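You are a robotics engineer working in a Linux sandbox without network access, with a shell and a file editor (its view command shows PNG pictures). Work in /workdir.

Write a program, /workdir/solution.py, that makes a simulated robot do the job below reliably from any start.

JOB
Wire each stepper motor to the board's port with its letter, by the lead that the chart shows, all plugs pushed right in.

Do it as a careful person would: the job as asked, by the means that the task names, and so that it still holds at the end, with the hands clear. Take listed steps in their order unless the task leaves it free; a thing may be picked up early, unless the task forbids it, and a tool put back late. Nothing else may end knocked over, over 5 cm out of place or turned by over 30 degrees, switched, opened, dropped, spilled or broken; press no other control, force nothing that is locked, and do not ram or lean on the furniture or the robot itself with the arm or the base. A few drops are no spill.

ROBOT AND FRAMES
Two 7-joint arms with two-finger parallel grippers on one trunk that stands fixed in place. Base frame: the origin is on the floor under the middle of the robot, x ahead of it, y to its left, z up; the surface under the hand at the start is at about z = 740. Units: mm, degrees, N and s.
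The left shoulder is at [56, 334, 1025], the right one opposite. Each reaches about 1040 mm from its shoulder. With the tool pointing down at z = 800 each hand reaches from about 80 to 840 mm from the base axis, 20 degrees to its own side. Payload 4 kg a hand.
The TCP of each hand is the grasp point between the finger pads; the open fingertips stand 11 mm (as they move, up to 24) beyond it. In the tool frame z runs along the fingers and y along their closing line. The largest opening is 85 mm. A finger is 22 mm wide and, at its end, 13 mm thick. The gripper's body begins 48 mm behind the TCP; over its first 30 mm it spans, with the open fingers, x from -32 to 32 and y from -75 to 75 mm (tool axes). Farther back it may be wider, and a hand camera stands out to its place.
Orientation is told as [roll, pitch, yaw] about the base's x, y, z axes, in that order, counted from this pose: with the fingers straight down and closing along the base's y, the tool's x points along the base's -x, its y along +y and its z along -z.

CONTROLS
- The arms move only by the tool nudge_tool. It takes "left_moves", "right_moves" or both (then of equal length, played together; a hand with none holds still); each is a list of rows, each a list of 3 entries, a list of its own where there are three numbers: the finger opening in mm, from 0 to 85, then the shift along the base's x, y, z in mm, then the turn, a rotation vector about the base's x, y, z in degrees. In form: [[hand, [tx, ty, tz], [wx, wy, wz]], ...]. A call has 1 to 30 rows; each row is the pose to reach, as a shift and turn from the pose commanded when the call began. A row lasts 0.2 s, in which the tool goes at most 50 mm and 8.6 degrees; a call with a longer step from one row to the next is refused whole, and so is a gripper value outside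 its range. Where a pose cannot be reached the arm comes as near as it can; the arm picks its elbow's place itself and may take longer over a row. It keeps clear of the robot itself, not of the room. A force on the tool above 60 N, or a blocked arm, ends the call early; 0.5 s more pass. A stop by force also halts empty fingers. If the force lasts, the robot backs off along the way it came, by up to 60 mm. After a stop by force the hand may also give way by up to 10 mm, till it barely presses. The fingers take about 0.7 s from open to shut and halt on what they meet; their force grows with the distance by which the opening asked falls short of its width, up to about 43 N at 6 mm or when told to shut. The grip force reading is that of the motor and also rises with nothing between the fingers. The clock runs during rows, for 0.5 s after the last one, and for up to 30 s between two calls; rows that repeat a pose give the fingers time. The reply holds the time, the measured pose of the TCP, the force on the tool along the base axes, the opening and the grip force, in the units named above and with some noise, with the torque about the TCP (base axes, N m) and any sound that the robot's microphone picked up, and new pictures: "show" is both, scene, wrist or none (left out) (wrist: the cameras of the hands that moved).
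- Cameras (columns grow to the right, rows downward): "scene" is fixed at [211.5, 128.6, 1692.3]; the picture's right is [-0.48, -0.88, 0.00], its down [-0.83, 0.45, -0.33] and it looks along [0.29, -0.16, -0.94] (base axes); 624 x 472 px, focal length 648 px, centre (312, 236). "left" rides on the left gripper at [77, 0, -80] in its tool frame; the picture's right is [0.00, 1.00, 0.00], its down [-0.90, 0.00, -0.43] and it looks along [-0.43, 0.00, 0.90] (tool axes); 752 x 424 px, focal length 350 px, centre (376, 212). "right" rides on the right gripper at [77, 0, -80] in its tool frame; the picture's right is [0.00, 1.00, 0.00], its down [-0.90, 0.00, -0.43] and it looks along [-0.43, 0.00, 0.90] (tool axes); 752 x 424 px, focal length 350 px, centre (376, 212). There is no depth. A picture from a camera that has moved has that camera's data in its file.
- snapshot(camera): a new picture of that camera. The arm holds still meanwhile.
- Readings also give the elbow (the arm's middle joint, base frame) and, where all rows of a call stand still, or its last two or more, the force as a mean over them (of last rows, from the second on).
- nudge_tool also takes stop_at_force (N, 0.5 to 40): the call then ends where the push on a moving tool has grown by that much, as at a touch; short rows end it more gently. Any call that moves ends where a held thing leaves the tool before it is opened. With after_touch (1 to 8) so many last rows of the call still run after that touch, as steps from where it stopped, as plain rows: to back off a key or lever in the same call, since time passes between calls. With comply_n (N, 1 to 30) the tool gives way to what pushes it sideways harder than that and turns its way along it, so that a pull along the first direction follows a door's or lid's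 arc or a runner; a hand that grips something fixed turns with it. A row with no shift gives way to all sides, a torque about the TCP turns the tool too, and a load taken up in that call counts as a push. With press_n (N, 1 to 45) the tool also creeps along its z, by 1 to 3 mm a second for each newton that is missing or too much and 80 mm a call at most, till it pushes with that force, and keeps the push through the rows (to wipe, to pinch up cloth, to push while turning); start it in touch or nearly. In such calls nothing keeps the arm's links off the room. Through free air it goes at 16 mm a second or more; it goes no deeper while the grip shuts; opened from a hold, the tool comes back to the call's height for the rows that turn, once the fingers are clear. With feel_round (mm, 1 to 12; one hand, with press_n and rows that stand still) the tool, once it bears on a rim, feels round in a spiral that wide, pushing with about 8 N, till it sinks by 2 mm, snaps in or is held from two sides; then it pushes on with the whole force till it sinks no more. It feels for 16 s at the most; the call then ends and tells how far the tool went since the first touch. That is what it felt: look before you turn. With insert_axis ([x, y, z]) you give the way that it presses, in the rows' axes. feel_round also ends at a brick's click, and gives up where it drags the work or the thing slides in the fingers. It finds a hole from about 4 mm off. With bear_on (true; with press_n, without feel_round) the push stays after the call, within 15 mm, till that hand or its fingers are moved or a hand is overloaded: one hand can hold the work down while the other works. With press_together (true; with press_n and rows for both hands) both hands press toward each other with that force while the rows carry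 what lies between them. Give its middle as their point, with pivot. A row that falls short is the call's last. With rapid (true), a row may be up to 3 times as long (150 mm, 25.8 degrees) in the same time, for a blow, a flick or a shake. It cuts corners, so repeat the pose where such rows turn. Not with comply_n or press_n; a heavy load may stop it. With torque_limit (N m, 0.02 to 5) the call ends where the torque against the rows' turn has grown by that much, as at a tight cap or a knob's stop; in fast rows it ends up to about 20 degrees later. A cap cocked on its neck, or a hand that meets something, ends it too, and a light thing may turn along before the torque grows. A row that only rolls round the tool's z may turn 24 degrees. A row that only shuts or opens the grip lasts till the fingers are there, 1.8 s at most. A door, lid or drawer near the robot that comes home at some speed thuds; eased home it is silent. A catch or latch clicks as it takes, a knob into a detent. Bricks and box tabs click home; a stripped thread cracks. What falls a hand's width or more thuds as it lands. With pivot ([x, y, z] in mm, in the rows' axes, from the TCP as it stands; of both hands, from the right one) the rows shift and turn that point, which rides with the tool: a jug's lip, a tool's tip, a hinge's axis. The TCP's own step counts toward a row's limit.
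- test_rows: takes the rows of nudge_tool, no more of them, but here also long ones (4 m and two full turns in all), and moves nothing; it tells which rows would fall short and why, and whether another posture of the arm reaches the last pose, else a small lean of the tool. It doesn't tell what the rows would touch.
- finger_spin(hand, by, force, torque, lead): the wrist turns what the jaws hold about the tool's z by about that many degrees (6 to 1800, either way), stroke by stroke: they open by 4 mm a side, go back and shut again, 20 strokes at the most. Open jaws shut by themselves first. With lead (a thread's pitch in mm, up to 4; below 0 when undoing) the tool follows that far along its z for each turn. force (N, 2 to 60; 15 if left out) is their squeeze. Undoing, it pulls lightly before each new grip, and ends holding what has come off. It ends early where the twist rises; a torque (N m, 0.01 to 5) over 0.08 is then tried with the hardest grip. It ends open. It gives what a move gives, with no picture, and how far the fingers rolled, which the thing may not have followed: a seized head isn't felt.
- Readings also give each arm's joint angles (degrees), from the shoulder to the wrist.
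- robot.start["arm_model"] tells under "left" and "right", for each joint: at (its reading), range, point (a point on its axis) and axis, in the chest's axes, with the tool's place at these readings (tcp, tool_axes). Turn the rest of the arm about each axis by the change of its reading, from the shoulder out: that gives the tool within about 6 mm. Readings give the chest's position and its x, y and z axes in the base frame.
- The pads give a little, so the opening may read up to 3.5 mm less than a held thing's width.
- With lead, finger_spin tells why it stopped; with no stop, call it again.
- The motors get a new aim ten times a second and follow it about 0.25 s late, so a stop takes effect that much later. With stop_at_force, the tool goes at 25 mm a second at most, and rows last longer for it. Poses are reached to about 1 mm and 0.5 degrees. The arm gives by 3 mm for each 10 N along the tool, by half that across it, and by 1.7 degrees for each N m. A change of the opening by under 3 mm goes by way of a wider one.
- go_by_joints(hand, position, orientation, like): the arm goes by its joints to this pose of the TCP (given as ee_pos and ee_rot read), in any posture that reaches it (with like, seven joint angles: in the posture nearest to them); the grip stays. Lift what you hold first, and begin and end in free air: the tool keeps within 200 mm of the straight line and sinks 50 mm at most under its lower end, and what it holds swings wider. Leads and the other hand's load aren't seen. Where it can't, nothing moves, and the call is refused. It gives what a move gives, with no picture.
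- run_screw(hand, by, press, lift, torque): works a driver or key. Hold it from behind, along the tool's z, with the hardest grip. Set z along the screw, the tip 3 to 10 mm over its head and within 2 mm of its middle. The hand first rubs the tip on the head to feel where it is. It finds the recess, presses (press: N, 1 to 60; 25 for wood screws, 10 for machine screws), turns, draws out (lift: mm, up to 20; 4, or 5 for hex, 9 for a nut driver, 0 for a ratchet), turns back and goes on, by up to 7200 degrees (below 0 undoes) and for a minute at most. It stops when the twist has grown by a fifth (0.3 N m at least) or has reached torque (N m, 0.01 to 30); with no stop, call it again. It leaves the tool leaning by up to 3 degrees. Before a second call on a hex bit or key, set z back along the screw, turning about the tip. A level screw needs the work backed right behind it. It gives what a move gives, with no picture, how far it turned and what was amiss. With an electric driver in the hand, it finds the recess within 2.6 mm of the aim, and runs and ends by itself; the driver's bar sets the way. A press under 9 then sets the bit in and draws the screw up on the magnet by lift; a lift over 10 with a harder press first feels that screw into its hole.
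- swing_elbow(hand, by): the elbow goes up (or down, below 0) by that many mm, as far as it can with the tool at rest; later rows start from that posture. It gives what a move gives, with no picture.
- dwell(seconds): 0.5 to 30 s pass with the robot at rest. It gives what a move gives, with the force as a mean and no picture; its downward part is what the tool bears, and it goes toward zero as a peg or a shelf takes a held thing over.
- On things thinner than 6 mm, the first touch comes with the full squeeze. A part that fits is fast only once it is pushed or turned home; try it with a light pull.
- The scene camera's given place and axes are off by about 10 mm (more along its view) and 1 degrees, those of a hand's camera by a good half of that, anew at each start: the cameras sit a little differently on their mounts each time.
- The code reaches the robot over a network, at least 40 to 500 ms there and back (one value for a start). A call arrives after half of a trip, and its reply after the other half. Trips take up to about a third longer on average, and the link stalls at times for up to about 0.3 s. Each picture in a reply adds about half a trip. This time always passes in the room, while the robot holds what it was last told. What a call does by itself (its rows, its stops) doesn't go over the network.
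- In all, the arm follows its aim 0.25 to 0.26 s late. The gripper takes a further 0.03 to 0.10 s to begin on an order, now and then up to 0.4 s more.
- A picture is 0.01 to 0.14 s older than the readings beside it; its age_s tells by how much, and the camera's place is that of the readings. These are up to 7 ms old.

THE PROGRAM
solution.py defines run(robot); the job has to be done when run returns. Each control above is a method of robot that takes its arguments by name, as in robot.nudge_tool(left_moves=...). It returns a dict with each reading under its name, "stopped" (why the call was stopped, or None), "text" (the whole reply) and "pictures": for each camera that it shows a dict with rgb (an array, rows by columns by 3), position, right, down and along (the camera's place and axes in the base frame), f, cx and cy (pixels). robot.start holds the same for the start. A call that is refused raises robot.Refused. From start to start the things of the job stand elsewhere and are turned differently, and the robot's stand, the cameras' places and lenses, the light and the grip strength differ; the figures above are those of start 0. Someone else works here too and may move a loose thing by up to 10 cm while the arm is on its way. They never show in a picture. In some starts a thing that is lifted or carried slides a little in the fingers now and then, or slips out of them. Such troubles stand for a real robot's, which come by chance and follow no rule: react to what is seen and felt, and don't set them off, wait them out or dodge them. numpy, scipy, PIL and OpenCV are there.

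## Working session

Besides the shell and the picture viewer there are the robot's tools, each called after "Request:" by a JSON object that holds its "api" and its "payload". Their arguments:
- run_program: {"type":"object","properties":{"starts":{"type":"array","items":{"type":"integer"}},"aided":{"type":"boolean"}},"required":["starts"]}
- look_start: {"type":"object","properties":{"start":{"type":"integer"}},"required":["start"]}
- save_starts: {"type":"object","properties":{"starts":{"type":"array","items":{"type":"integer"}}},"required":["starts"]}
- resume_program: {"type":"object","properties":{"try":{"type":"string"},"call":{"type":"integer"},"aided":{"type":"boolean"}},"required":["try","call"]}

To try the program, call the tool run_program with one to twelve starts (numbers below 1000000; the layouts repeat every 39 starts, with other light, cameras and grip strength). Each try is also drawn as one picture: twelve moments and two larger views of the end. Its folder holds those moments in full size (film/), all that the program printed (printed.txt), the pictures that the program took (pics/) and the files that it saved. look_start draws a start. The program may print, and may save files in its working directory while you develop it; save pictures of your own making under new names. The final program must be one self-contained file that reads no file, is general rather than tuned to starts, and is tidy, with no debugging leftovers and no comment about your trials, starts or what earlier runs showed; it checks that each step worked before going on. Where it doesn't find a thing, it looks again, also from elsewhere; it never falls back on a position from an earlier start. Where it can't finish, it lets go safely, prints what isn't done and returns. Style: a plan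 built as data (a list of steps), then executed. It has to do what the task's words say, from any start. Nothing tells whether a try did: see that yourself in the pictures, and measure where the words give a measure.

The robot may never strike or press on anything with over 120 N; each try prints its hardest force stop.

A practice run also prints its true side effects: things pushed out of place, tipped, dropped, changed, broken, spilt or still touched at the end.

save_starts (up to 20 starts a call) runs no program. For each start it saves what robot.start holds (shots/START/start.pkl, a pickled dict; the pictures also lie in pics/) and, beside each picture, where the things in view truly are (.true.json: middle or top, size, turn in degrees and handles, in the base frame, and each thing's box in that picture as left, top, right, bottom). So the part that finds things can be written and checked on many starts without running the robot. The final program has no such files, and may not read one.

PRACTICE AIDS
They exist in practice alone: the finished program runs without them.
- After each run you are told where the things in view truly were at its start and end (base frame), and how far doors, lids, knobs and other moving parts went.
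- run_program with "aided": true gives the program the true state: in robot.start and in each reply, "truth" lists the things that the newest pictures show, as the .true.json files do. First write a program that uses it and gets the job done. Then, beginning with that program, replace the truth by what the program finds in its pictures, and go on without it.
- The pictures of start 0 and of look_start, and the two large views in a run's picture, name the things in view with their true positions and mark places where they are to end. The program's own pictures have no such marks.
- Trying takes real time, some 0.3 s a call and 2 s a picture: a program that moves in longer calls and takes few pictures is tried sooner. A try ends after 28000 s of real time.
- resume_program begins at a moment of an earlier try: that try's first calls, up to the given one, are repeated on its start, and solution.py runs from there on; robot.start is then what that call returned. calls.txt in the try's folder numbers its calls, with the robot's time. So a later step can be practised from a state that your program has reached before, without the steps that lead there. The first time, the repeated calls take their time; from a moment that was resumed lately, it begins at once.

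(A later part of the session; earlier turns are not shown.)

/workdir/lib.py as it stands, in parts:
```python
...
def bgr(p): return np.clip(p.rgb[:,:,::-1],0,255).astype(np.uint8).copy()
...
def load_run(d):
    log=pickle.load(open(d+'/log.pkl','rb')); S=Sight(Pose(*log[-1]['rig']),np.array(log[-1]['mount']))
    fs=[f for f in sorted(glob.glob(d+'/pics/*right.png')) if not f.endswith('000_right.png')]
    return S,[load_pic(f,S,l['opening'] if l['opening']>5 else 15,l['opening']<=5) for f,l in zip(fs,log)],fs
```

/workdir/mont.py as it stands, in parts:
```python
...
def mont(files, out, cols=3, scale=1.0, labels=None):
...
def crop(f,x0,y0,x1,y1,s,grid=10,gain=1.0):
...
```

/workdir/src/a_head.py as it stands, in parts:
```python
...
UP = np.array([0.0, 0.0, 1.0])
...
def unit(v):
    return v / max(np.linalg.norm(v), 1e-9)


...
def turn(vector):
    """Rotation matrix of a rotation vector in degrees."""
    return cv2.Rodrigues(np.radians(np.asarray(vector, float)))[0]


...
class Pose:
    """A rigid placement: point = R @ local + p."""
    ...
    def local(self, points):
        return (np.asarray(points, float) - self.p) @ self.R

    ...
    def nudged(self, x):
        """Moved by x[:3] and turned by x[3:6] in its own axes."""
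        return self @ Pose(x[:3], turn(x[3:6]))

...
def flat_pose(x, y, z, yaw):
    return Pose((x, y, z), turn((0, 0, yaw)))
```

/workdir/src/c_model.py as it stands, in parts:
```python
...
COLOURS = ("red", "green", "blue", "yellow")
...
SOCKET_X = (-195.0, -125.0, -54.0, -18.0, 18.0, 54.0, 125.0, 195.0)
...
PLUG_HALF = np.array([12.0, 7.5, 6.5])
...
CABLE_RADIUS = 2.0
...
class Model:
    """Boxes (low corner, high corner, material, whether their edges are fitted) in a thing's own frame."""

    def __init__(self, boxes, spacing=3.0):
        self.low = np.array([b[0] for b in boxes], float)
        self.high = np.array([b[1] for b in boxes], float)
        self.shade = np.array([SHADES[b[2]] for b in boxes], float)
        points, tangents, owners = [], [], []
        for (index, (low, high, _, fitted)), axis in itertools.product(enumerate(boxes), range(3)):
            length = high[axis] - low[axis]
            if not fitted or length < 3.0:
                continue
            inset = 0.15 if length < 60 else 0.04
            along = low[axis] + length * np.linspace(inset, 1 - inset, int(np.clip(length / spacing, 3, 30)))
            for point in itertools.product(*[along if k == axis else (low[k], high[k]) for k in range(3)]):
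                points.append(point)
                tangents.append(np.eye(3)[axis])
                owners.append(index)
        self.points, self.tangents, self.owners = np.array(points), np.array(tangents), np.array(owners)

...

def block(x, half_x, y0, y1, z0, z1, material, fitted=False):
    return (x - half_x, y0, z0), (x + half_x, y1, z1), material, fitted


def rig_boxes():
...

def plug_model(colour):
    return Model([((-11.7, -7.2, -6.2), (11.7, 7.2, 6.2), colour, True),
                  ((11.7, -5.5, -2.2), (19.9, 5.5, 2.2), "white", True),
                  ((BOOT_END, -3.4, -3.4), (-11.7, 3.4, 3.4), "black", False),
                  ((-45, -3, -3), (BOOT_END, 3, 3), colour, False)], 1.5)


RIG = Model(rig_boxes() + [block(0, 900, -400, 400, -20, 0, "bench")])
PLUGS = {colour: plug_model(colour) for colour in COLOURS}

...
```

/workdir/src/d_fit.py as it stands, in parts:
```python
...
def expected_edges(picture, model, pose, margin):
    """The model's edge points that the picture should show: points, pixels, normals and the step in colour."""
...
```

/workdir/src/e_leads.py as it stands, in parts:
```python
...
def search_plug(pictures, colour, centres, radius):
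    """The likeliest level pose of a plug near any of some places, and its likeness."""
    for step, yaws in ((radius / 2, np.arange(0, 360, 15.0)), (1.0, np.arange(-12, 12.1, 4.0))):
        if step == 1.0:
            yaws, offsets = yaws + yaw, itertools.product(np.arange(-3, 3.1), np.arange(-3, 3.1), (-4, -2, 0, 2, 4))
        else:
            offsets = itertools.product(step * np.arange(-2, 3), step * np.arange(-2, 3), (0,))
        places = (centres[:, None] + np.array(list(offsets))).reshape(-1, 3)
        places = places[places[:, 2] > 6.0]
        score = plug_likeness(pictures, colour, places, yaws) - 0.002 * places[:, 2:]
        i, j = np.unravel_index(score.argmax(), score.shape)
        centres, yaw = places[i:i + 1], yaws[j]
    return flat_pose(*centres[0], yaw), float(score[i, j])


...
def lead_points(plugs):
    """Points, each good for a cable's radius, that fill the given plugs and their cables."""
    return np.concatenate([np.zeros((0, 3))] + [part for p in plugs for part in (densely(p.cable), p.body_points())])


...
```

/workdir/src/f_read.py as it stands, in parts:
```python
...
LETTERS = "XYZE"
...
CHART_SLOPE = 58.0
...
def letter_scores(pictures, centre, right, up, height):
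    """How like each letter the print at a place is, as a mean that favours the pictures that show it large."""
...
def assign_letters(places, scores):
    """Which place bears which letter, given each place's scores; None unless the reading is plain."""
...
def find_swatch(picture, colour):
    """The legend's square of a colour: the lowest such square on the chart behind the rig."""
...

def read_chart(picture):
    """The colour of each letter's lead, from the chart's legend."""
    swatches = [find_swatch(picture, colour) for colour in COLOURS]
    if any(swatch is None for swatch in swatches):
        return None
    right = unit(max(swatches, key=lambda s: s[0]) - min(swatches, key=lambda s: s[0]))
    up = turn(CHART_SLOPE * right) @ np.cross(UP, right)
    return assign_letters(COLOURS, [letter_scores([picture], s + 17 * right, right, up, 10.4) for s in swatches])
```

```bash
cd /workdir && grep -v "^      t" runs/009_start1/log.txt; sed -n 1,75p runs/009_start0/log.txt | cut -c1-230; python3 -c "
from mont import *
import glob
f=sorted(glob.glob('runs/009_start1/pics/*right.png'))[-3:]
mont(f,'v/a.png',3,0.62,[x[-13:-10] for x in f])
"
```

```text
STEP park_left_hand ()
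STEP find_rig ()
calibrated [0.78 0.86 0.86 0.84 0.92] [574.88 -19.55 740.  ] -45.02 [-0.17  0.96  1.25 -0.37 -0.13 -0.03]
STEP read_wiring ()
   letters (0, 1, 2, 3) [0.95 0.   0.89 0.77] 0.16
   letters (2, 0, 3, 1) [0.8  0.87 0.81 0.79] 0.34
   letters (0, 1, 2, 3) [0.96 0.97 0.93 0.9 ] 0.54
   letters (0, 1, 2, 3) [0.   0.95 0.89 0.78] 0.16
   letters (2, 0, 3, 1) [0.79 0.87 0.81 0.79] 0.34
   letters (0, 1, 2, 3) [0.96 0.97 0.93 0.91] 0.55
   letters (0, 1, 2, 3) [0.95 0.94 0.   0.79] 0.31
   letters (2, 0, 3, 1) [0.79 0.87 0.8  0.8 ] 0.34
   letters (0, 1, 2, 3) [0.96 0.97 0.93 0.91] 0.54
SETBACK the chart or a label cannot be read
STEP park_left_hand ()
      t4.7 [449.4, -97.7, 353.5] y0.0 l-0.0 r0.0 F [0.3, 0.5, 0.6] o 85.1 q [16, 21, -22, 73, 8, 87, 142]   
STEP find_rig ()
      t21.4 [-0.1, -62.4, 259.8] y90.1 l-0.2 r-0.1 F [-0.1, -0.1, -0.4] o 85.1 q [25, 55, -55, 43, -138, -96, -14]   
      t22.9 [0.5, -63.7, 259.7] y90.1 l0.3 r0.0 F [-0.1, -0.2, 0.4] o 85.1 q [25, 54, -55, 44, -138, -95, -15] PIC0  
      t27.4 [-60.0, -65.9, 170.6] y139.8 l-0.2 r0.3 F [-0.2, -0.2, -0.2] o 85.1 q [26, 61, -61, 55, -130, -87, 23] PIC1  
      t31.0 [-150.8, -17.8, 126.1] y90.1 l12.2 r-0.4 F [-0.1, 0.6, -0.2] o 85.1 q [35, 59, -50, 63, -129, -66, -37] PIC2  
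      t34.9 [13.6, -58.3, 173.5] y34.9 l-0.0 r-0.1 F [0.2, 0.1, -0.4] o 85.1 q [24, 56, -43, 52, -145, -82, -67] PIC3  
      t39.7 [142.4, -26.5, 132.2] y90.1 l14.9 r0.1 F [0.5, 0.2, -0.4] o 85.1 q [6, 60, -54, 63, -132, -62, -9] PIC4  
calibrated [0.87 0.89 0.84 0.88 0.9 ] [574.9  122.37 740.  ] -44.98 [-1.19 -1.81  1.46 -0.55  0.29  0.43]
STEP read_wiring ()
      t44.0 [-3.8, 19.8, 208.1] y89.9 l20.1 r0.2 F [-0.3, 0.5, 0.1] o 85.1 q [20, 54, -54, 60, -132, -64, -22] PIC5  
   letters (0, 1, 2, 3) [0.   0.9  0.87 0.8 ] 0.25
   letters (2, 0, 3, 1) [0.82 0.88 0.85 0.86] 0.46
   letters (0, 1, 2, 3) [0.96 0.96 0.9  0.89] 0.59
      t46.5 [-68.9, 34.3, 225.0] y90.0 l15.9 r0.0 F [-0.3, 0.1, 0.3] o 85.1 q [31, 58, -52, 45, -132, -76, -21] PIC6  
   letters (0, 1, 2, 3) [0.97 0.92 0.87 0.77] 0.55
   letters (2, 0, 3, 1) [0.82 0.89 0.85 0.86] 0.46
   letters (0, 1, 2, 3) [0.96 0.96 0.91 0.89] 0.59
      t50.1 [-118.2, -131.5, 259.2] y90.0 l-2.9 r0.0 F [-0.1, -0.7, 0.0] o 85.1 q [30, 48, -56, 59, -143, -92, -30] PIC7  
      t52.2 [-2.8, -190.4, 230.7] y90.2 l8.0 r0.0 F [0.3, -0.4, -0.2] o 85.1 q [3, 37, -62, 90, -142, -66, -26] PIC8  
      t54.5 [131.4, -130.5, 253.5] y89.8 l-3.2 r-0.1 F [0.4, 0.1, 0.5] o 85.1 q [8, 52, -55, 52, -140, -95, -4] PIC9  
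   seen red ([-75.1, -49.3, 6.9], [-0.9, 2.6, 164.4]) 1.77 
   seen red ([275.2, -155.0, 6.9], [2.0, -0.2, -15.6]) 1.77 
   seen green ([-80.1, -137.3, 6.2], [-0.6, 0.0, 169.4]) 1.78 
   seen green ([279.7, -203.2, 6.8], [0.2, -0.5, -9.8]) 1.77 
   seen blue ([169.3, -68.8, 6.3], [1.9, -0.3, -2.8]) 1.78 
   seen blue ([-196.0, -51.3, 6.8], [-2.7, -0.3, 176.9]) 1.76 
   seen yellow ([158.0, -173.8, 6.3], [2.7, -0.4, -18.7]) 1.78 
   seen yellow ([-201.7, -133.5, 6.5], [-2.3, -0.5, -177.6]) 1.72 
   truth [('b', [-195.6, -51.7, 6.0], 177), ('b', [168.6, -69.5, 6.0], -3), ('g', [-79.6, -138.0, 6.0], 170), ('g', [279.6, -203.2, 6.0], -10), ('r', [-74.6, -49.7, 7.0], 165), ('r', [274.6, -155.8, 6.0], -17), ('y', [-201.2, -133
ranks {'red': (0, False, 2, np.int64(0), np.float64(101.12587209143729)), 'green': (0, False, 2, 0, np.float64(169.93924133372246)), 'blue': (0, False, 2, np.int64(1), np.float64(60.49010918130068)), 'yellow': (0, False, 2, 0, np.
STEP connect (1,)
grasp red 1 [-71.8, -50.3, 29.1] y164.4 l-0.0 r0.0 24 1.03
      t63.3 [-71.6, -46.8, 71.0] y164.4 l0.3 r0.1 F [-0.2, -0.0, -0.3] o 23.7 q [27, 70, -62, 57, -123, -79, 44] PIC10  
closer red 1.76 [2.2 4.4] [0.88 0.92 1.   0.94] ([-75.1, -49.3, 6.7], [-0.9, 1.8, 165.3])
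      t65.0 [-71.6, -52.4, 54.8] y164.4 l-0.2 r-0.3 F [-0.1, -0.4, -0.3] o 23.7 q [26, 70, -61, 60, -122, -77, 42]   
      t67.2 [-70.8, -50.4, 28.7] y164.5 l-0.0 r0.6 F [0.4, 0.2, -1.0] o 23.7 q [26, 73, -60, 58, -122, -76, 43]   
      t68.9 [-70.5, -50.3, 29.5] y164.5 l-0.0 r0.5 F [-0.0, 0.0, 0.2] o 15.1 q [26, 73, -60, 59, -122, -76, 43]   
      t73.4 [-122.6, -37.1, 60.9] y90.4 l0.1 r-0.3 F [0.3, 0.4, -0.7] o 15.1 q [36, 68, -49, 53, -134, -75, -29] PIC11  
   truth [('r', [-122.7, -32.7, 38.0], 91)]
in hand ([0.1, 0.1, 0.0], [-0.2, 0.9, -0.1]) [0.44] [-4.7  0.1 23. ]
      t74.7 [-126.6, -32.6, 63.5] y90.1 l0.7 r0.3 F [-0.6, -0.4, -0.6] o 15.1 q [36, 68, -49, 52, -134, -75, -29]   
      t75.8 [-125.5, -29.1, 62.5] y90.1 l0.7 r0.3 F [-0.6, -0.4, 0.0] o 15.1 q [36, 68, -49, 51, -134, -75, -28]   
lined up ([-125.7, -24.0, 39.6], [0.1, 0.2, 90.0])
      t78.4 [-125.2, -16.8, 63.2] y90.2 l-0.1 r-0.3 F [2.1, -18.1, 2.9] o 15.1 q [38, 70, -49, 44, -134, -79, -25]   ['heard: snap']
pushed ([-125.2, -12.1, 40.2], [-0.5, 1.0, 90.0])
      t80.3 [-125.2, -16.8, 63.3] y90.2 l-0.1 r-0.3 F [0.2, -0.5, -0.0] o 23.6 q [38, 70, -49, 45, -134, -79, -26]   
      t81.8 [-126.9, -8.6, 114.3] y90.2 l0.9 r0.0 F [-0.4, 0.0, -0.4] o 23.6 q [39, 68, -50, 40, -134, -84, -23]   
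STEP connect (2,)
      t84.3 [-117.7, -134.3, 254.1] y89.9 l-2.8 r0.3 F [0.0, -0.8, 0.5] o 85.2 q [29, 48, -57, 60, -143, -91, -31] PIC12  
      t86.5 [2.1, -184.9, 229.1] y90.0 l8.0 r-0.3 F [0.7, -0.1, -0.4] o 85.2 q [3, 38, -62, 89, -142, -67, -26] PIC13  
      t88.8 [128.6, -134.2, 259.6] y90.1 l-3.1 r0.2 F [0.6, 0.2, 0.4] o 85.2 q [8, 51, -56, 53, -140, -95, -4] PIC14  
   seen red ([162.1, -150.6, 6.5], [-1.0, -0.4, 0.1]) 1.77 
   seen red ([-125.0, -12.1, 41.3], [1.2, -1.2, 90.1]) 1.63 socket 1
   seen green ([-80.1, -137.5, 6.8], [-1.0, 0.6, 169.2]) 1.78 
   seen green ([279.1, -203.4, 7.3], [1.0, -1.4, -9.4]) 1.77 
   seen blue ([169.0, -69.0, 6.6], [2.3, -0.5, -2.4]) 1.78 
   seen blue ([-195.8, -51.6, 7.4], [-2.8, -0.3, 176.7]) 1.76 
   seen yellow ([157.6, -173.8, 6.7], [3.4, -0.3, -18.6]) 1.78 
   seen yellow ([-201.4, -133.7, 7.1], [-2.9, -0.3, -178.1]) 1.76 
   truth [('b', [-195.6, -51.7, 6.0], 177), ('b', [168.6, -69.5, 6.0], -3), ('g', [-79.6, -138.0, 6.0], 170), ('g', [279.6, -203.2, 6.0], -10), ('r', [-125.5, -12.9, 40.0], 90), ('r', [162.2, -150.9, 6.0], -1), ('y', [-201.2, -133
SETBACK the red plug cannot be taken where it lies
      t95.4 [129.5, -131.7, 256.2] y90.1 l-3.0 r0.1 F [0.3, 0.2, -0.4] o 85.2 q [8, 52, -56, 52, -140, -95, -4] PIC15  
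      t97.8 [-4.0, -187.6, 234.6] y89.9 l8.3 r0.0 F [-0.5, 0.1, -0.2] o 85.2 q [3, 37, -62, 90, -143, -66, -26] PIC16  
      t99.9 [-120.1, -129.8, 254.6] y89.7 l-3.2 r-0.1 F [-0.5, 0.3, 0.4] o 85.2 q [31, 49, -55, 58, -144, -92, -30] PIC17  
   seen red ([162.3, -150.5, 6.4], [-1.0, -0.6, 0.1]) 1.77 
   seen red ([-125.4, -11.4, 40.6], [2.2, -0.6, 89.3]) 1.63 socket 1
   seen green ([-80.3, -137.4, 6.2], [-0.1, 0.6, 168.9]) 1.78 
   seen green ([279.7, -203.3, 6.4], [-0.0, -0.3, -9.9]) 1.77 
   seen blue ([169.1, -68.8, 6.5], [1.9, -0.6, -1.5]) 1.78 
   seen blue ([-196.1, -51.3, 6.9], [-2.1, -0.0, 176.9]) 1.76 
   seen yellow ([157.8, -173.7, 6.7], [3.5, -0.3, -18.9]) 1.78 
   seen yellow ([-201.9, -133.5, 6.5], [-2.3, -0.7, -177.8]) 1.72 
   truth [('b', [-195.6, -51.7, 6.0], 177), ('b', [168.6, -69.5, 6.0], -3), ('g', [-79.6, -138.0, 6.0], 170), ('g', [279.6, -203.2, 6.0], -10), ('r', [-125.5, -12.9, 40.0], 90), ('r', [162.2, -150.9, 6.0], -1), ('y', [-201.2, -133
```

View /workdir/v/a.png

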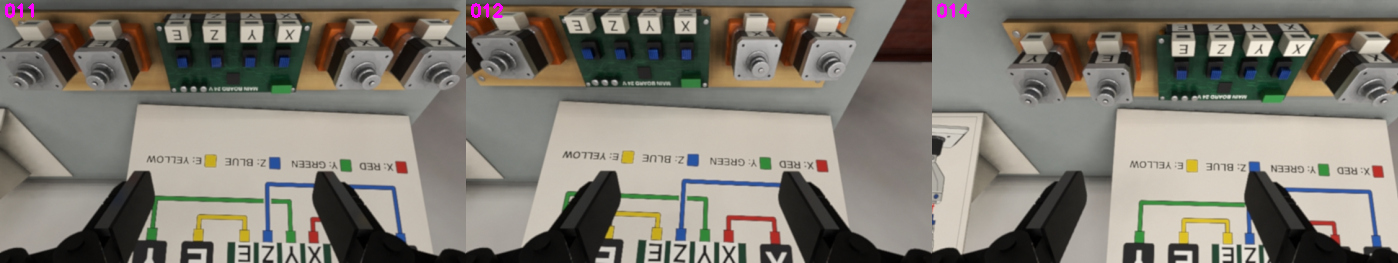

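View /workdir/runs/009_start0/film.png

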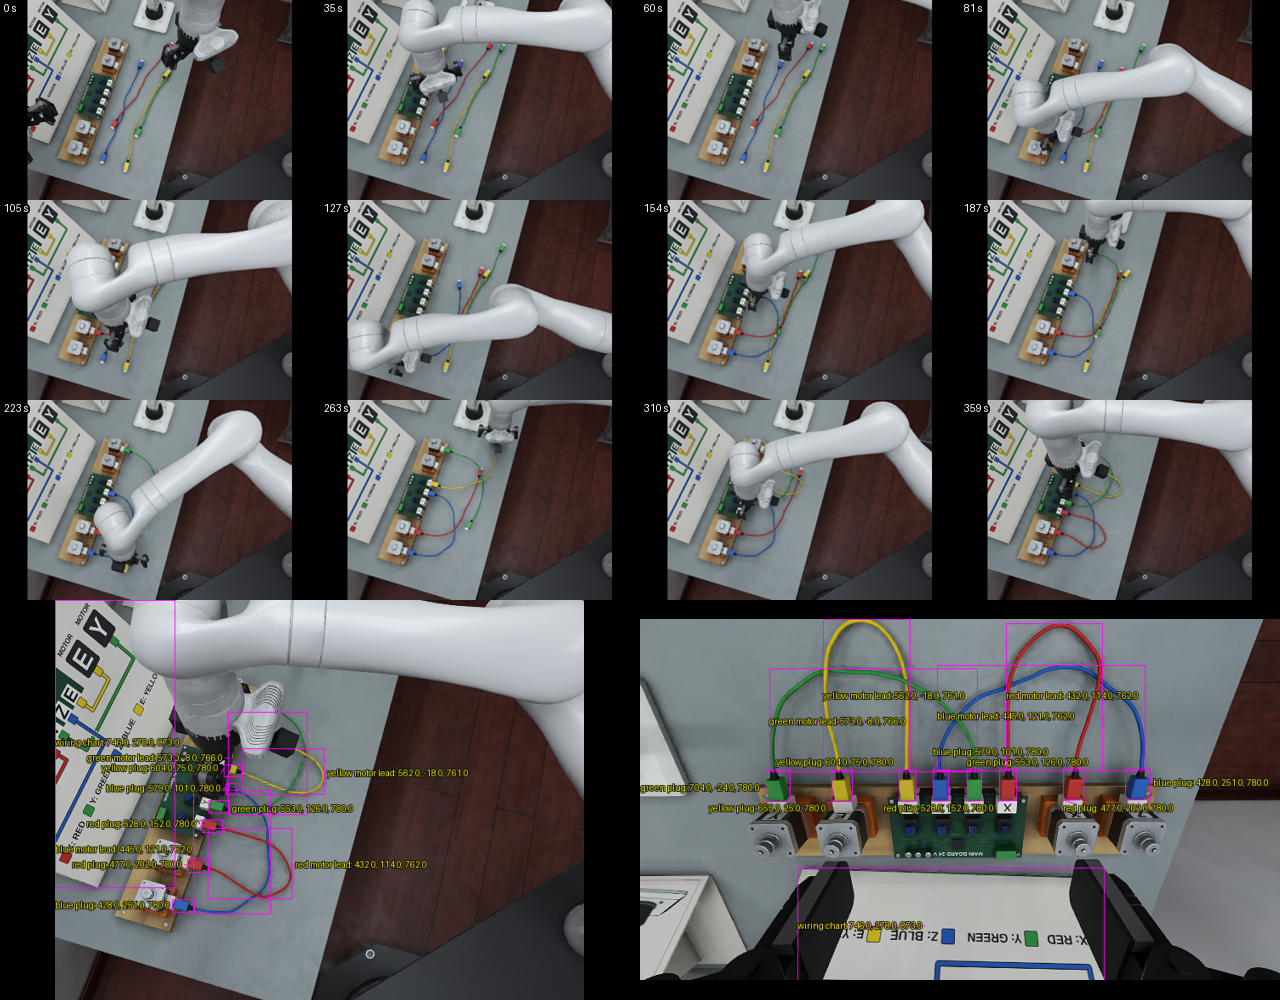

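```bash
cd /workdir && cat > show.sh <<'EOF'
#!/bin/bash
# compact log view
grep -E "^(STEP|SETBACK|grasp|closer|in hand|lined|pushed|felt|calibrated|move|NOTE)|heard|stopped in" $1/log.txt | sed -E 's/np.float64//g; s/np.int64//g' | cut -c1-${2:-170}
EOF
chmod +x show.sh; ./show.sh runs/009_start0 | tail -n +12; ./show.sh runs/009_start28 | tail -n +5
```

```text
STEP connect (2,)
SETBACK the red plug cannot be taken where it lies
STEP connect (0,)
grasp blue 0 [-192.8, -54.9, 28.3] y176.9 l-0.0 r-9.0 24 2.63
closer blue 1.76 [2.2 2.2] [0.96 0.86 0.98 0.93] ([-196.2, -51.1, 6.4], [-1.4, -0.7, 176.7])
in hand ([-0.2, 0.3, 0.3], [5.1, -1.3, -0.3]) [0.52] [-2.6  0.3 22.5]
lined up ([-194.9, -23.3, 40.2], [-0.0, 0.1, 90.0])
      t124.7 [-196.9, -14.1, 63.1] y90.2 l-1.9 r-5.1 F [-0.0, -4.7, 3.4] o 15.8 q [51, 75, -47, 30, -131, -88, -27]  stopped in row 8 (right hand): the force on the tool 
pushed ([-195.1, -12.2, 40.6], [-0.0, 0.7, 90.0])
STEP connect (4,)
grasp blue 4 [83.4, -91.2, 26.6] y21.9 l8.0 r0.0 24 0.17
closer blue 1.76 [2.  7.5] [0.99 0.96 0.98 0.98] ([89.3, -88.8, 6.5], [2.2, 0.0, 21.5])
in hand ([-0.9, 0.6, 0.3], [-0.6, -1.1, -3.4]) [0.4] [-3.3  0.6 19.7]
lined up ([16.9, -24.2, 39.0], [0.0, 0.3, 89.8])
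      t158.6 [18.3, -19.0, 59.3] y90.0 l7.7 r0.1 F [0.4, -1.7, 1.5] o 15.5 q [20, 66, -52, 61, -128, -65, -22]  stopped in row 8 (right hand): the force on the tool chang
pushed ([18.3, -12.2, 39.9], [0.1, 0.6, 90.0])
STEP connect (7,)
grasp green 7 [273.5, -202.3, 26.6] y-9.5 l8.0 r0.0 24 0.17
closer green 1.76 [1.4 9.6] [0.99 1.   0.   0.96] ([279.9, -203.3, 6.4], [0.1, -0.2, -10.1])
in hand ([-0.5, -1.1, 0.3], [1.3, -1.2, 2.7]) [0.49] [-3.3 -1.1 21.1]
lined up ([193.8, -22.6, 40.6], [-0.3, -0.1, 90.0])
      t192.3 [193.7, -18.2, 61.1] y87.8 l6.4 r-1.5 F [-0.0, -2.3, -2.3] o 14.8 q [10, 71, -51, 45, -130, -72, -2]  stopped in row 8 (right hand): the force on the tool ch
pushed ([195.5, -12.7, 40.5], [-0.1, 0.3, 90.3])
STEP connect (3,)
SETBACK the green plug cannot be taken where it lies
STEP connect (5,)
grasp yellow 5 [-195.3, -133.4, 26.6] y-178.3 l8.0 r0.0 24 0.17
closer yellow 1.76 [1.4 3.2] [1.   0.98 0.98 0.88] ([-201.7, -133.5, 6.4], [-1.8, -0.6, -177.4])
in hand ([0.0, 0.2, -0.2], [-0.6, -0.9, -0.1]) [0.63] [-3.   0.2 22.3]
lined up ([54.3, -22.2, 40.6], [-0.2, 0.1, 89.8])
      t238.6 [54.6, -17.8, 62.5] y89.9 l6.3 r0.7 F [0.4, -1.8, 0.6] o 15.3 q [18, 67, -50, 56, -131, -68, -15]  stopped in row 8 (right hand): the force on the tool chang
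pushed ([54.1, -12.3, 40.7], [0.1, 0.7, 89.8])
STEP connect (6,)
grasp yellow 6 [301.9, -174.6, 26.7] y13.2 l8.0 r-0.0 24 0.17
closer yellow 1.74 [1.4 2.7] [0.99 0.97 0.   0.88] ([308.3, -173.2, 6.4], [-0.8, -0.1, 13.0])
in hand ([-0.3, -0.1, -0.2], [-0.8, -1.3, -0.7]) [0.68] [-3.4 -0.1 22.9]
lined up ([126.0, -22.7, 38.4], [-0.2, -0.2, 89.9])
      t274.1 [125.9, -18.5, 62.5] y90.9 l6.6 r0.9 F [-0.7, -3.0, 2.0] o 15.2 q [13, 69, -51, 52, -132, -69, -6]  stopped in row 8 (right hand): the force on the tool chan
pushed ([125.6, -12.4, 40.2], [0.1, 0.4, 90.3])
STEP connect (3,)
grasp green 3 [-50.1, -174.7, 26.6] y172.4 l8.0 r0.0 24 0.17
closer green 1.76 [2.2 3.7] [0.99 0.99 0.61 0.98] ([-56.3, -173.9, 6.6], [0.1, 0.6, 172.6])
in hand ([-0.6, 1.0, 0.3], [-0.6, -1.1, -3.0]) [0.39] [-4.1  1.  22. ]
lined up ([-18.3, -22.7, 39.8], [0.3, -0.2, 89.6])
      t307.9 [-17.8, -19.6, 61.9] y89.7 l7.2 r0.3 F [1.1, -1.6, 3.3] o 15.1 q [23, 66, -50, 61, -130, -65, -24]  stopped in row 8 (right hand): the force on the tool chan
pushed ([-17.9, -12.2, 40.2], [0.3, 0.6, 89.7])
STEP connect (2,)
grasp red 2 [153.2, -149.9, 25.3] y2.0 l-0.0 r0.0 20 5.3
closer red 1.76 [1.  6.1] [0.99 1.   0.99 0.98] ([156.7, -149.7, 6.6], [0.5, -0.2, 1.8])
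in hand ([-0.2, 0.2, -0.1], [-0.2, -1.1, -0.4]) [0.5] [-3.7  0.2 19. ]
lined up ([-54.7, -24.1, 40.3], [0.1, 0.4, 90.1])
      t342.5 [-54.1, -15.7, 59.6] y90.6 l-2.1 r0.3 F [0.4, -3.7, 0.7] o 15.1 q [32, 72, -50, 42, -133, -82, -18]  stopped in row 8 (right hand): the force on the tool cha
pushed ([-54.4, -12.7, 40.5], [0.1, 1.0, 90.2])
STEP clear_hand ()
STEP connect (0,)
grasp blue 0 [-75.5, -79.8, 29.6] y-179.4 l8.0 r9.0 24 3.3
closer blue 1.76 [3.2 3.7] [0.99 0.96 0.96 0.92] ([-82.1, -83.9, 6.1], [-2.4, 0.1, -178.8])
in hand ([0.1, -0.3, 0.2], [-2.5, -1.2, 0.9]) [0.54] [-3.3 -0.3 24.7]
lined up ([-195.5, -22.8, 40.2], [-0.1, 0.1, 89.8])
      t80.3 [-194.6, -18.2, 65.1] y89.0 l6.6 r2.4 F [2.5, -3.0, 0.4] o 15.4 q [52, 75, -44, 29, -137, -77, -28]  stopped in row 8 (right hand): the force on the tool chan
pushed ([-195.3, -12.0, 41.0], [-0.1, 0.6, 90.2])
STEP connect (4,)
grasp blue 4 [85.4, -119.2, 33.4] y11.5 l8.0 r-9.0 24 5.03
closer blue 1.76 [1.  5.2] [0.99 0.98 0.98 0.98] ([93.5, -121.9, 6.2], [1.9, -0.5, 10.8])
in hand ([-0.2, 1.3, 0.1], [2.1, -1.1, -1.2]) [0.49] [-2.5  1.3 27. ]
lined up ([16.4, -23.2, 39.4], [0.0, 0.1, 90.2])
      t112.5 [18.3, -17.9, 66.3] y91.5 l6.2 r-2.2 F [-0.4, -2.0, 0.3] o 15.6 q [33, 71, -47, 40, -132, -74, -16]  stopped in row 8 (right hand): the force on the tool cha
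pushed ([17.9, -12.5, 39.7], [-0.1, 0.8, 90.1])
STEP connect (6,)
grasp yellow 6 [287.9, -142.6, 26.6] y-3.5 l8.0 r0.0 24 0.17
closer yellow 1.69 [2.2 5.2] [0.91 0.92 0.   0.89] ([294.6, -142.7, 6.9], [3.8, -0.0, -3.8])
in hand ([0.8, 0.5, -0.4], [-0.4, -1.6, -0.0]) [0.68] [-3.3  0.5 21.1]
lined up ([125.6, -22.9, 40.6], [0.1, -0.1, 90.0])
      t144.7 [125.9, -17.8, 60.9] y90.0 l5.7 r0.8 F [-0.2, -2.9, -0.1] o 14.8 q [24, 74, -50, 34, -132, -77, -4]  stopped in row 8 (right hand): the force on the tool cha
pushed ([125.1, -12.4, 40.3], [0.4, 0.6, 90.1])
STEP connect (5,)
grasp yellow 5 [-117.2, -230.3, 26.6] y-166.7 l8.0 r0.0 24 0.17
closer yellow 1.76 [1.4 2.2] [0.98 0.98 0.76 0.9 ] ([-123.0, -231.8, 7.0], [-2.8, 0.5, -167.4])
in hand ([0.6, 0.3, -0.4], [-1.4, -1.5, 0.7]) [0.67] [-4.3  0.3 22. ]
lined up ([54.5, -22.8, 40.4], [0.0, 0.3, 89.8])
      t178.2 [54.6, -18.5, 61.5] y89.3 l5.7 r1.5 F [0.3, -2.0, 0.4] o 15.3 q [28, 73, -50, 39, -132, -75, -12]  stopped in row 8 (right hand): the force on the tool chang
pushed ([53.8, -12.1, 40.0], [0.1, 0.7, 90.2])
STEP connect (1,)
grasp red 1 [-240.2, -107.4, 26.6] y-169.2 l8.0 r0.0 24 0.17
closer red 1.76 [2.2 4.5] [0.98 0.96 0.98 0.99] ([-246.0, -108.9, 7.1], [-3.6, -0.2, -169.2])
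in hand ([-0.5, 1.3, 0.2], [-0.5, -1.1, -2.3]) [0.49] [-3.3  1.3 19.5]
lined up ([-124.3, -23.4, 39.3], [0.1, -0.2, 89.9])
      t210.4 [-123.5, -18.5, 59.6] y92.1 l6.4 r0.9 F [0.3, -3.4, 1.2] o 14.8 q [44, 74, -49, 36, -131, -76, -24]  stopped in row 8 (right hand): the force on the tool cha
pushed ([-125.3, -13.1, 40.6], [0.4, 0.7, 90.0])
STEP connect (2,)
grasp red 2 [128.1, -204.6, 33.4] y-6.1 l8.0 r9.0 24 4.74
closer red 1.7 [1.4 5.1] [0.71 0.73 0.85 0.65] ([135.7, -201.3, 7.3], [-0.6, 2.3, -5.0])
in hand ([0.7, -0.7, 0.2], [-2.7, 0.8, -0.1]) [0.49] [-4.  -0.7 27.2]
lined up ([-54.4, -22.2, 39.4], [-0.2, -0.1, 89.7])
      t243.0 [-53.2, -19.6, 66.0] y89.6 l8.2 r2.7 F [0.6, -1.9, 0.4] o 15.1 q [34, 71, -52, 45, -130, -71, -24]  stopped in row 8 (right hand): the force on the tool chan
pushed ([-53.7, -11.7, 39.6], [0.0, 0.6, 90.0])
STEP connect (7,)
grasp green 7 [157.3, -189.2, 26.6] y3.2 l8.0 r0.0 24 1.21
```

```bash
cd /workdir && grep -c "heard: snap" runs/009_start*/log.txt; cat > t5.py <<'EOF'
from lib import *
from mont import mont,crop
import sys,re
ims=[]
for d in sys.argv[1:]:
    S,P,fs=load_run(d); log=pickle.load(open(d+'/log.pkl','rb'))
    for p,l in zip(P,log):
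        if l['opening']>5: continue
        T=Pose(*l['tool']); tr=[t for t in l['truth'] if 'plug' in t['name'] and np.linalg.norm(S.rig.local(t['centre'])-T.p)<40]
        t=min(tr,key=lambda t:abs(S.rig.local(t['centre'])[0]-T.p[0])); c=S.rig.local(t['centre']); col=t['name'].split()[0]
        pose=flat_pose(*c,90)
        s=3; x0,y0=290,190; im=crop(bgr(p),x0,y0,x0+170,y0+160,s,0)
        for q in expected_edges(p,PLUGS[col],pose,1)[1]: cv2.circle(im,tuple(np.round((q-(x0,y0)+.5)*s-.5).astype(int).tolist()),1,(255,0,255),-1)
        ims.append(im)
mont(ims[:12],'v/a.png',4,0.75)
EOF
python3 t5.py runs/009_start0 runs/009_start28
```

```text
runs/009_start0/log.txt:8
runs/009_start1/log.txt:0
runs/009_start14/log.txt:2
runs/009_start28/log.txt:6
```

View /workdir/v/a.png

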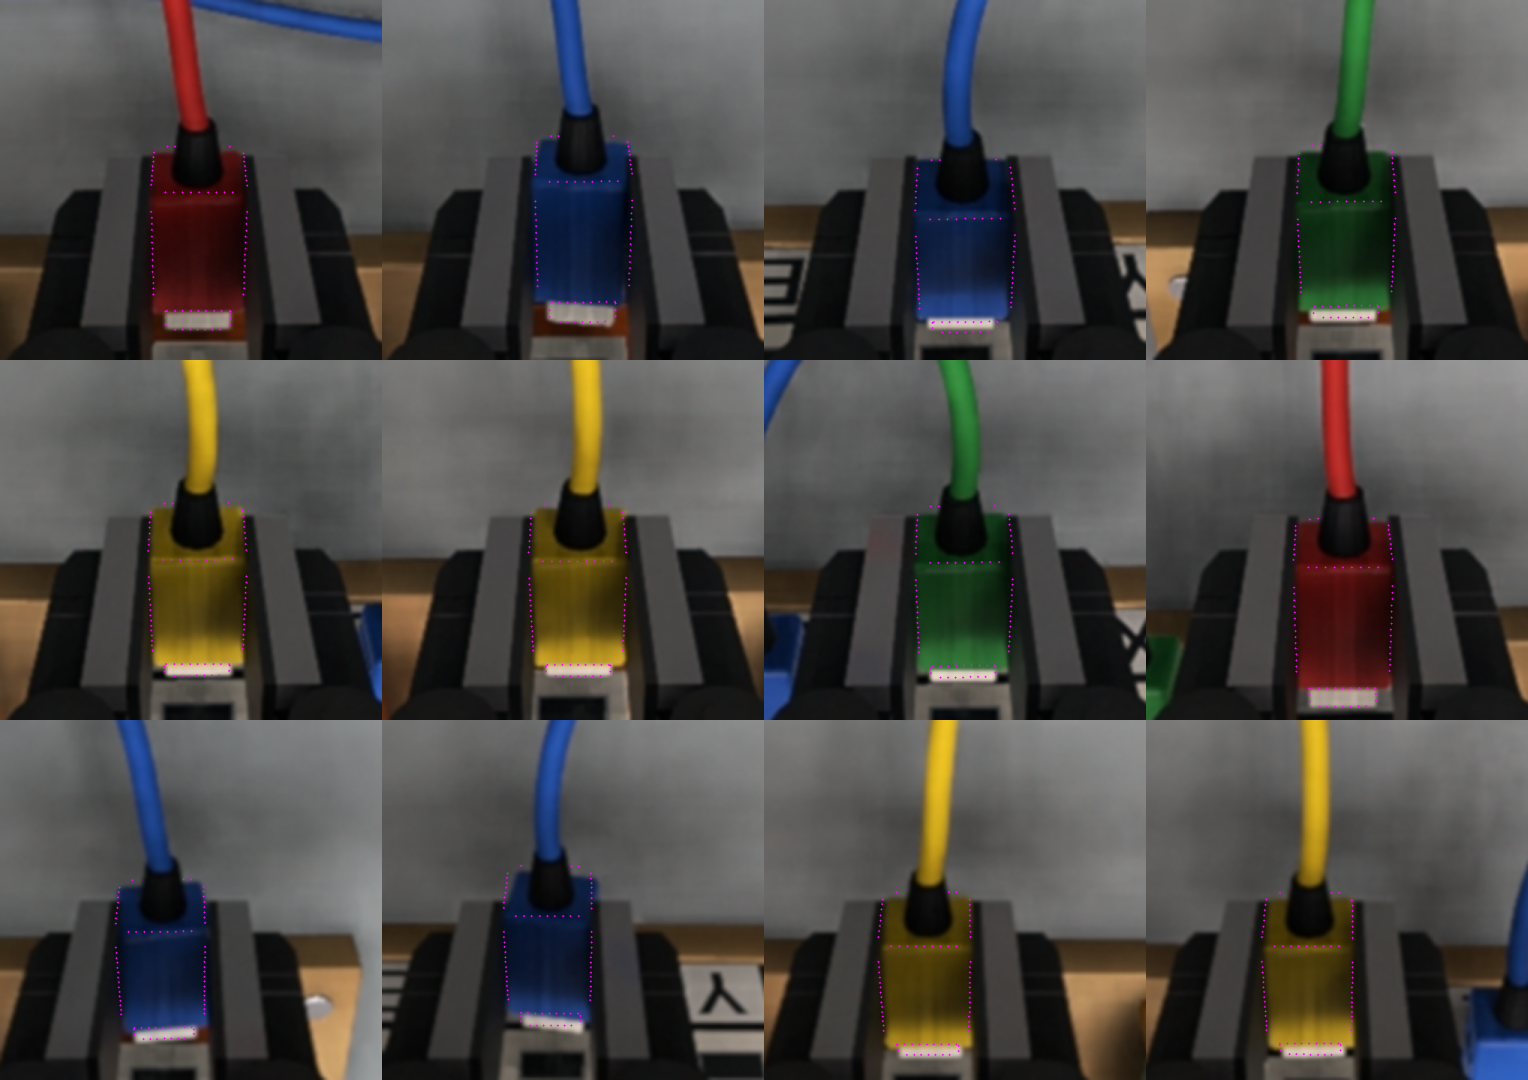

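```bash
cd /workdir && python3 - <<'EOF'
import re
def sub(f,a,b,n=1):
    s=open(f).read(); assert a in s,(f,a); open(f,'w').write(s.replace(a,b) if n==0 else s.replace(a,b,n))
m='src/c_model.py'
sub(m,'"""Boxes (low corner, high corner, material, whether their edges are fitted) in a thing\'s own frame."""','"""Boxes (low corner, high corner, material, the axes whose edges are fitted) in a thing\'s own frame."""')
sub(m,'if not fitted or length < 3.0:','if "xyz"[axis] not in fitted or length < 3.0:')
sub(m,'material, fitted=False','material, fitted=""')
sub(m,', True)',', "xyz")',0)
sub(m,', False)',', "")',0)
sub(m,'''def plug_model(colour):
    return Model([((-11.7, -7.2, -6.2), (11.7, 7.2, 6.2), colour, "xyz"),''','''def plug_model(colour, body_edges):
    return Model([((-11.7, -7.2, -6.2), (11.7, 7.2, 6.2), colour, body_edges),''')
sub(m,'PLUGS = {colour: plug_model(colour) for colour in COLOURS}','PLUGS = {colour: plug_model(colour, "xyz") for colour in COLOURS}\nHELD_PLUGS = {colour: plug_model(colour, "y") for colour in COLOURS}    # the pads hide the other edges')
e='src/e_leads.py'
sub(e,'''        places = places[places[:, 2] > 6.0]
''','''        places = np.unique(np.maximum(places, (-np.inf, -np.inf, PLUG_HALF[2])), axis=0)
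''')
r='src/f_read.py'
sub(r,'''def read_chart(picture):
    """The colour of each letter's lead, from the chart's legend."""
    swatches = [find_swatch(picture, colour) for colour in COLOURS]
    if any(swatch is None for swatch in swatches):
        return None
    right = unit(max(swatches, key=lambda s: s[0]) - min(swatches, key=lambda s: s[0]))
    up = turn(CHART_SLOPE * right) @ np.cross(UP, right)
    return assign_letters(COLOURS, [letter_scores([picture], s + 17 * right, right, up, 10.4) for s in swatches])
''','''def read_chart(pictures):
    """The colour of each letter's lead, from the letter that follows each swatch in the chart's legend."""
    readings = {colour: [np.zeros(len(LETTERS))] for colour in COLOURS}
    for picture in pictures:
        swatches = {c: place for c in COLOURS if (place := find_swatch(picture, c)) is not None}
        if len(swatches) < 2:
            continue
        right = unit(max(swatches.values(), key=lambda s: s[0]) - min(swatches.values(), key=lambda s: s[0]))
        up = turn(CHART_SLOPE * right) @ np.cross(UP, right)
        for colour, place in swatches.items():
            readings[colour].append(letter_scores([picture], place + 17 * right, right, up, 10.4))
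    return assign_letters(COLOURS, [max(readings[colour], key=max) for colour in COLOURS])
''')
EOF
cat > src/h_grasp.py <<'EOF'
# ---------------------------------------------------------------- choosing grasps and ways

CARRY_Z = 62.0
HOVER = 42.0
STAND_OFF_Y = -34.0
WRIST_YAWS = (-68, 248)
FREE_AREA = np.array([(-250, -210), (230, -75)])    # corners of where a plug is easy to take
KEEP_OUT = [((327, -135, -9), (700, 30, 22), "bench", ""), ((360, -135, -9), (700, 30, 175), "bench", "")] \
    + [((-700, 118 + 0.6 * z, -9), (700, 500, z + 45), "bench", "") for z in range(0, 270, 45)]


@dataclass
class Scene:
    """The leads as last seen."""
    pictures: list
    plugs: list

    def of(self, colour):
        return [plug for plug in self.plugs if plug.colour == colour]

    def in_socket(self, socket):
        return next((plug for plug in self.plugs if plug.socket == socket), None)

    def other_end(self, plug):
        return next((other for other in self.of(plug.colour) if other is not plug), None)

    def without_loose_leads(self, but):
        wired = {c for c in COLOURS if all(plug.socket is not None for plug in self.of(c))}
        return Scene(self.pictures, [plug for plug in self.plugs if plug.colour in wired | {but}])

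    @cached_property
    def fixed(self):
        """What the hand must not touch: the rig, the plugs in it, and the bench's space beside and behind it."""
        seated = [block(SOCKET_X[plug.socket], 7.5, -38, 0, 33, 47, "black") for plug in self.plugs if plug.is_home]
        return Model([box[:3] + ("",) for box in rig_boxes()] + KEEP_OUT + seated)

    def in_the_way(self, own):
        """Points of the leads, but for those of the held lead near `own`, a stretch given by its points."""
        points = lead_points(self.plugs)
        points[points[:, 2] < 5.0, 2] = CABLE_RADIUS
        return points


@dataclass
class Grasp:
    pose: Pose          # of the TCP as the fingers shut
    opening: float      # on the way down
    cost: float
    along: float = 0.0  # how far behind the plug it takes the cable; 0 for the plug itself

    def above(self, height):
        return self.pose.nudged((0, 0, -height, 0, 0, 0))


EOF
echo
```

```text
(no output)
```

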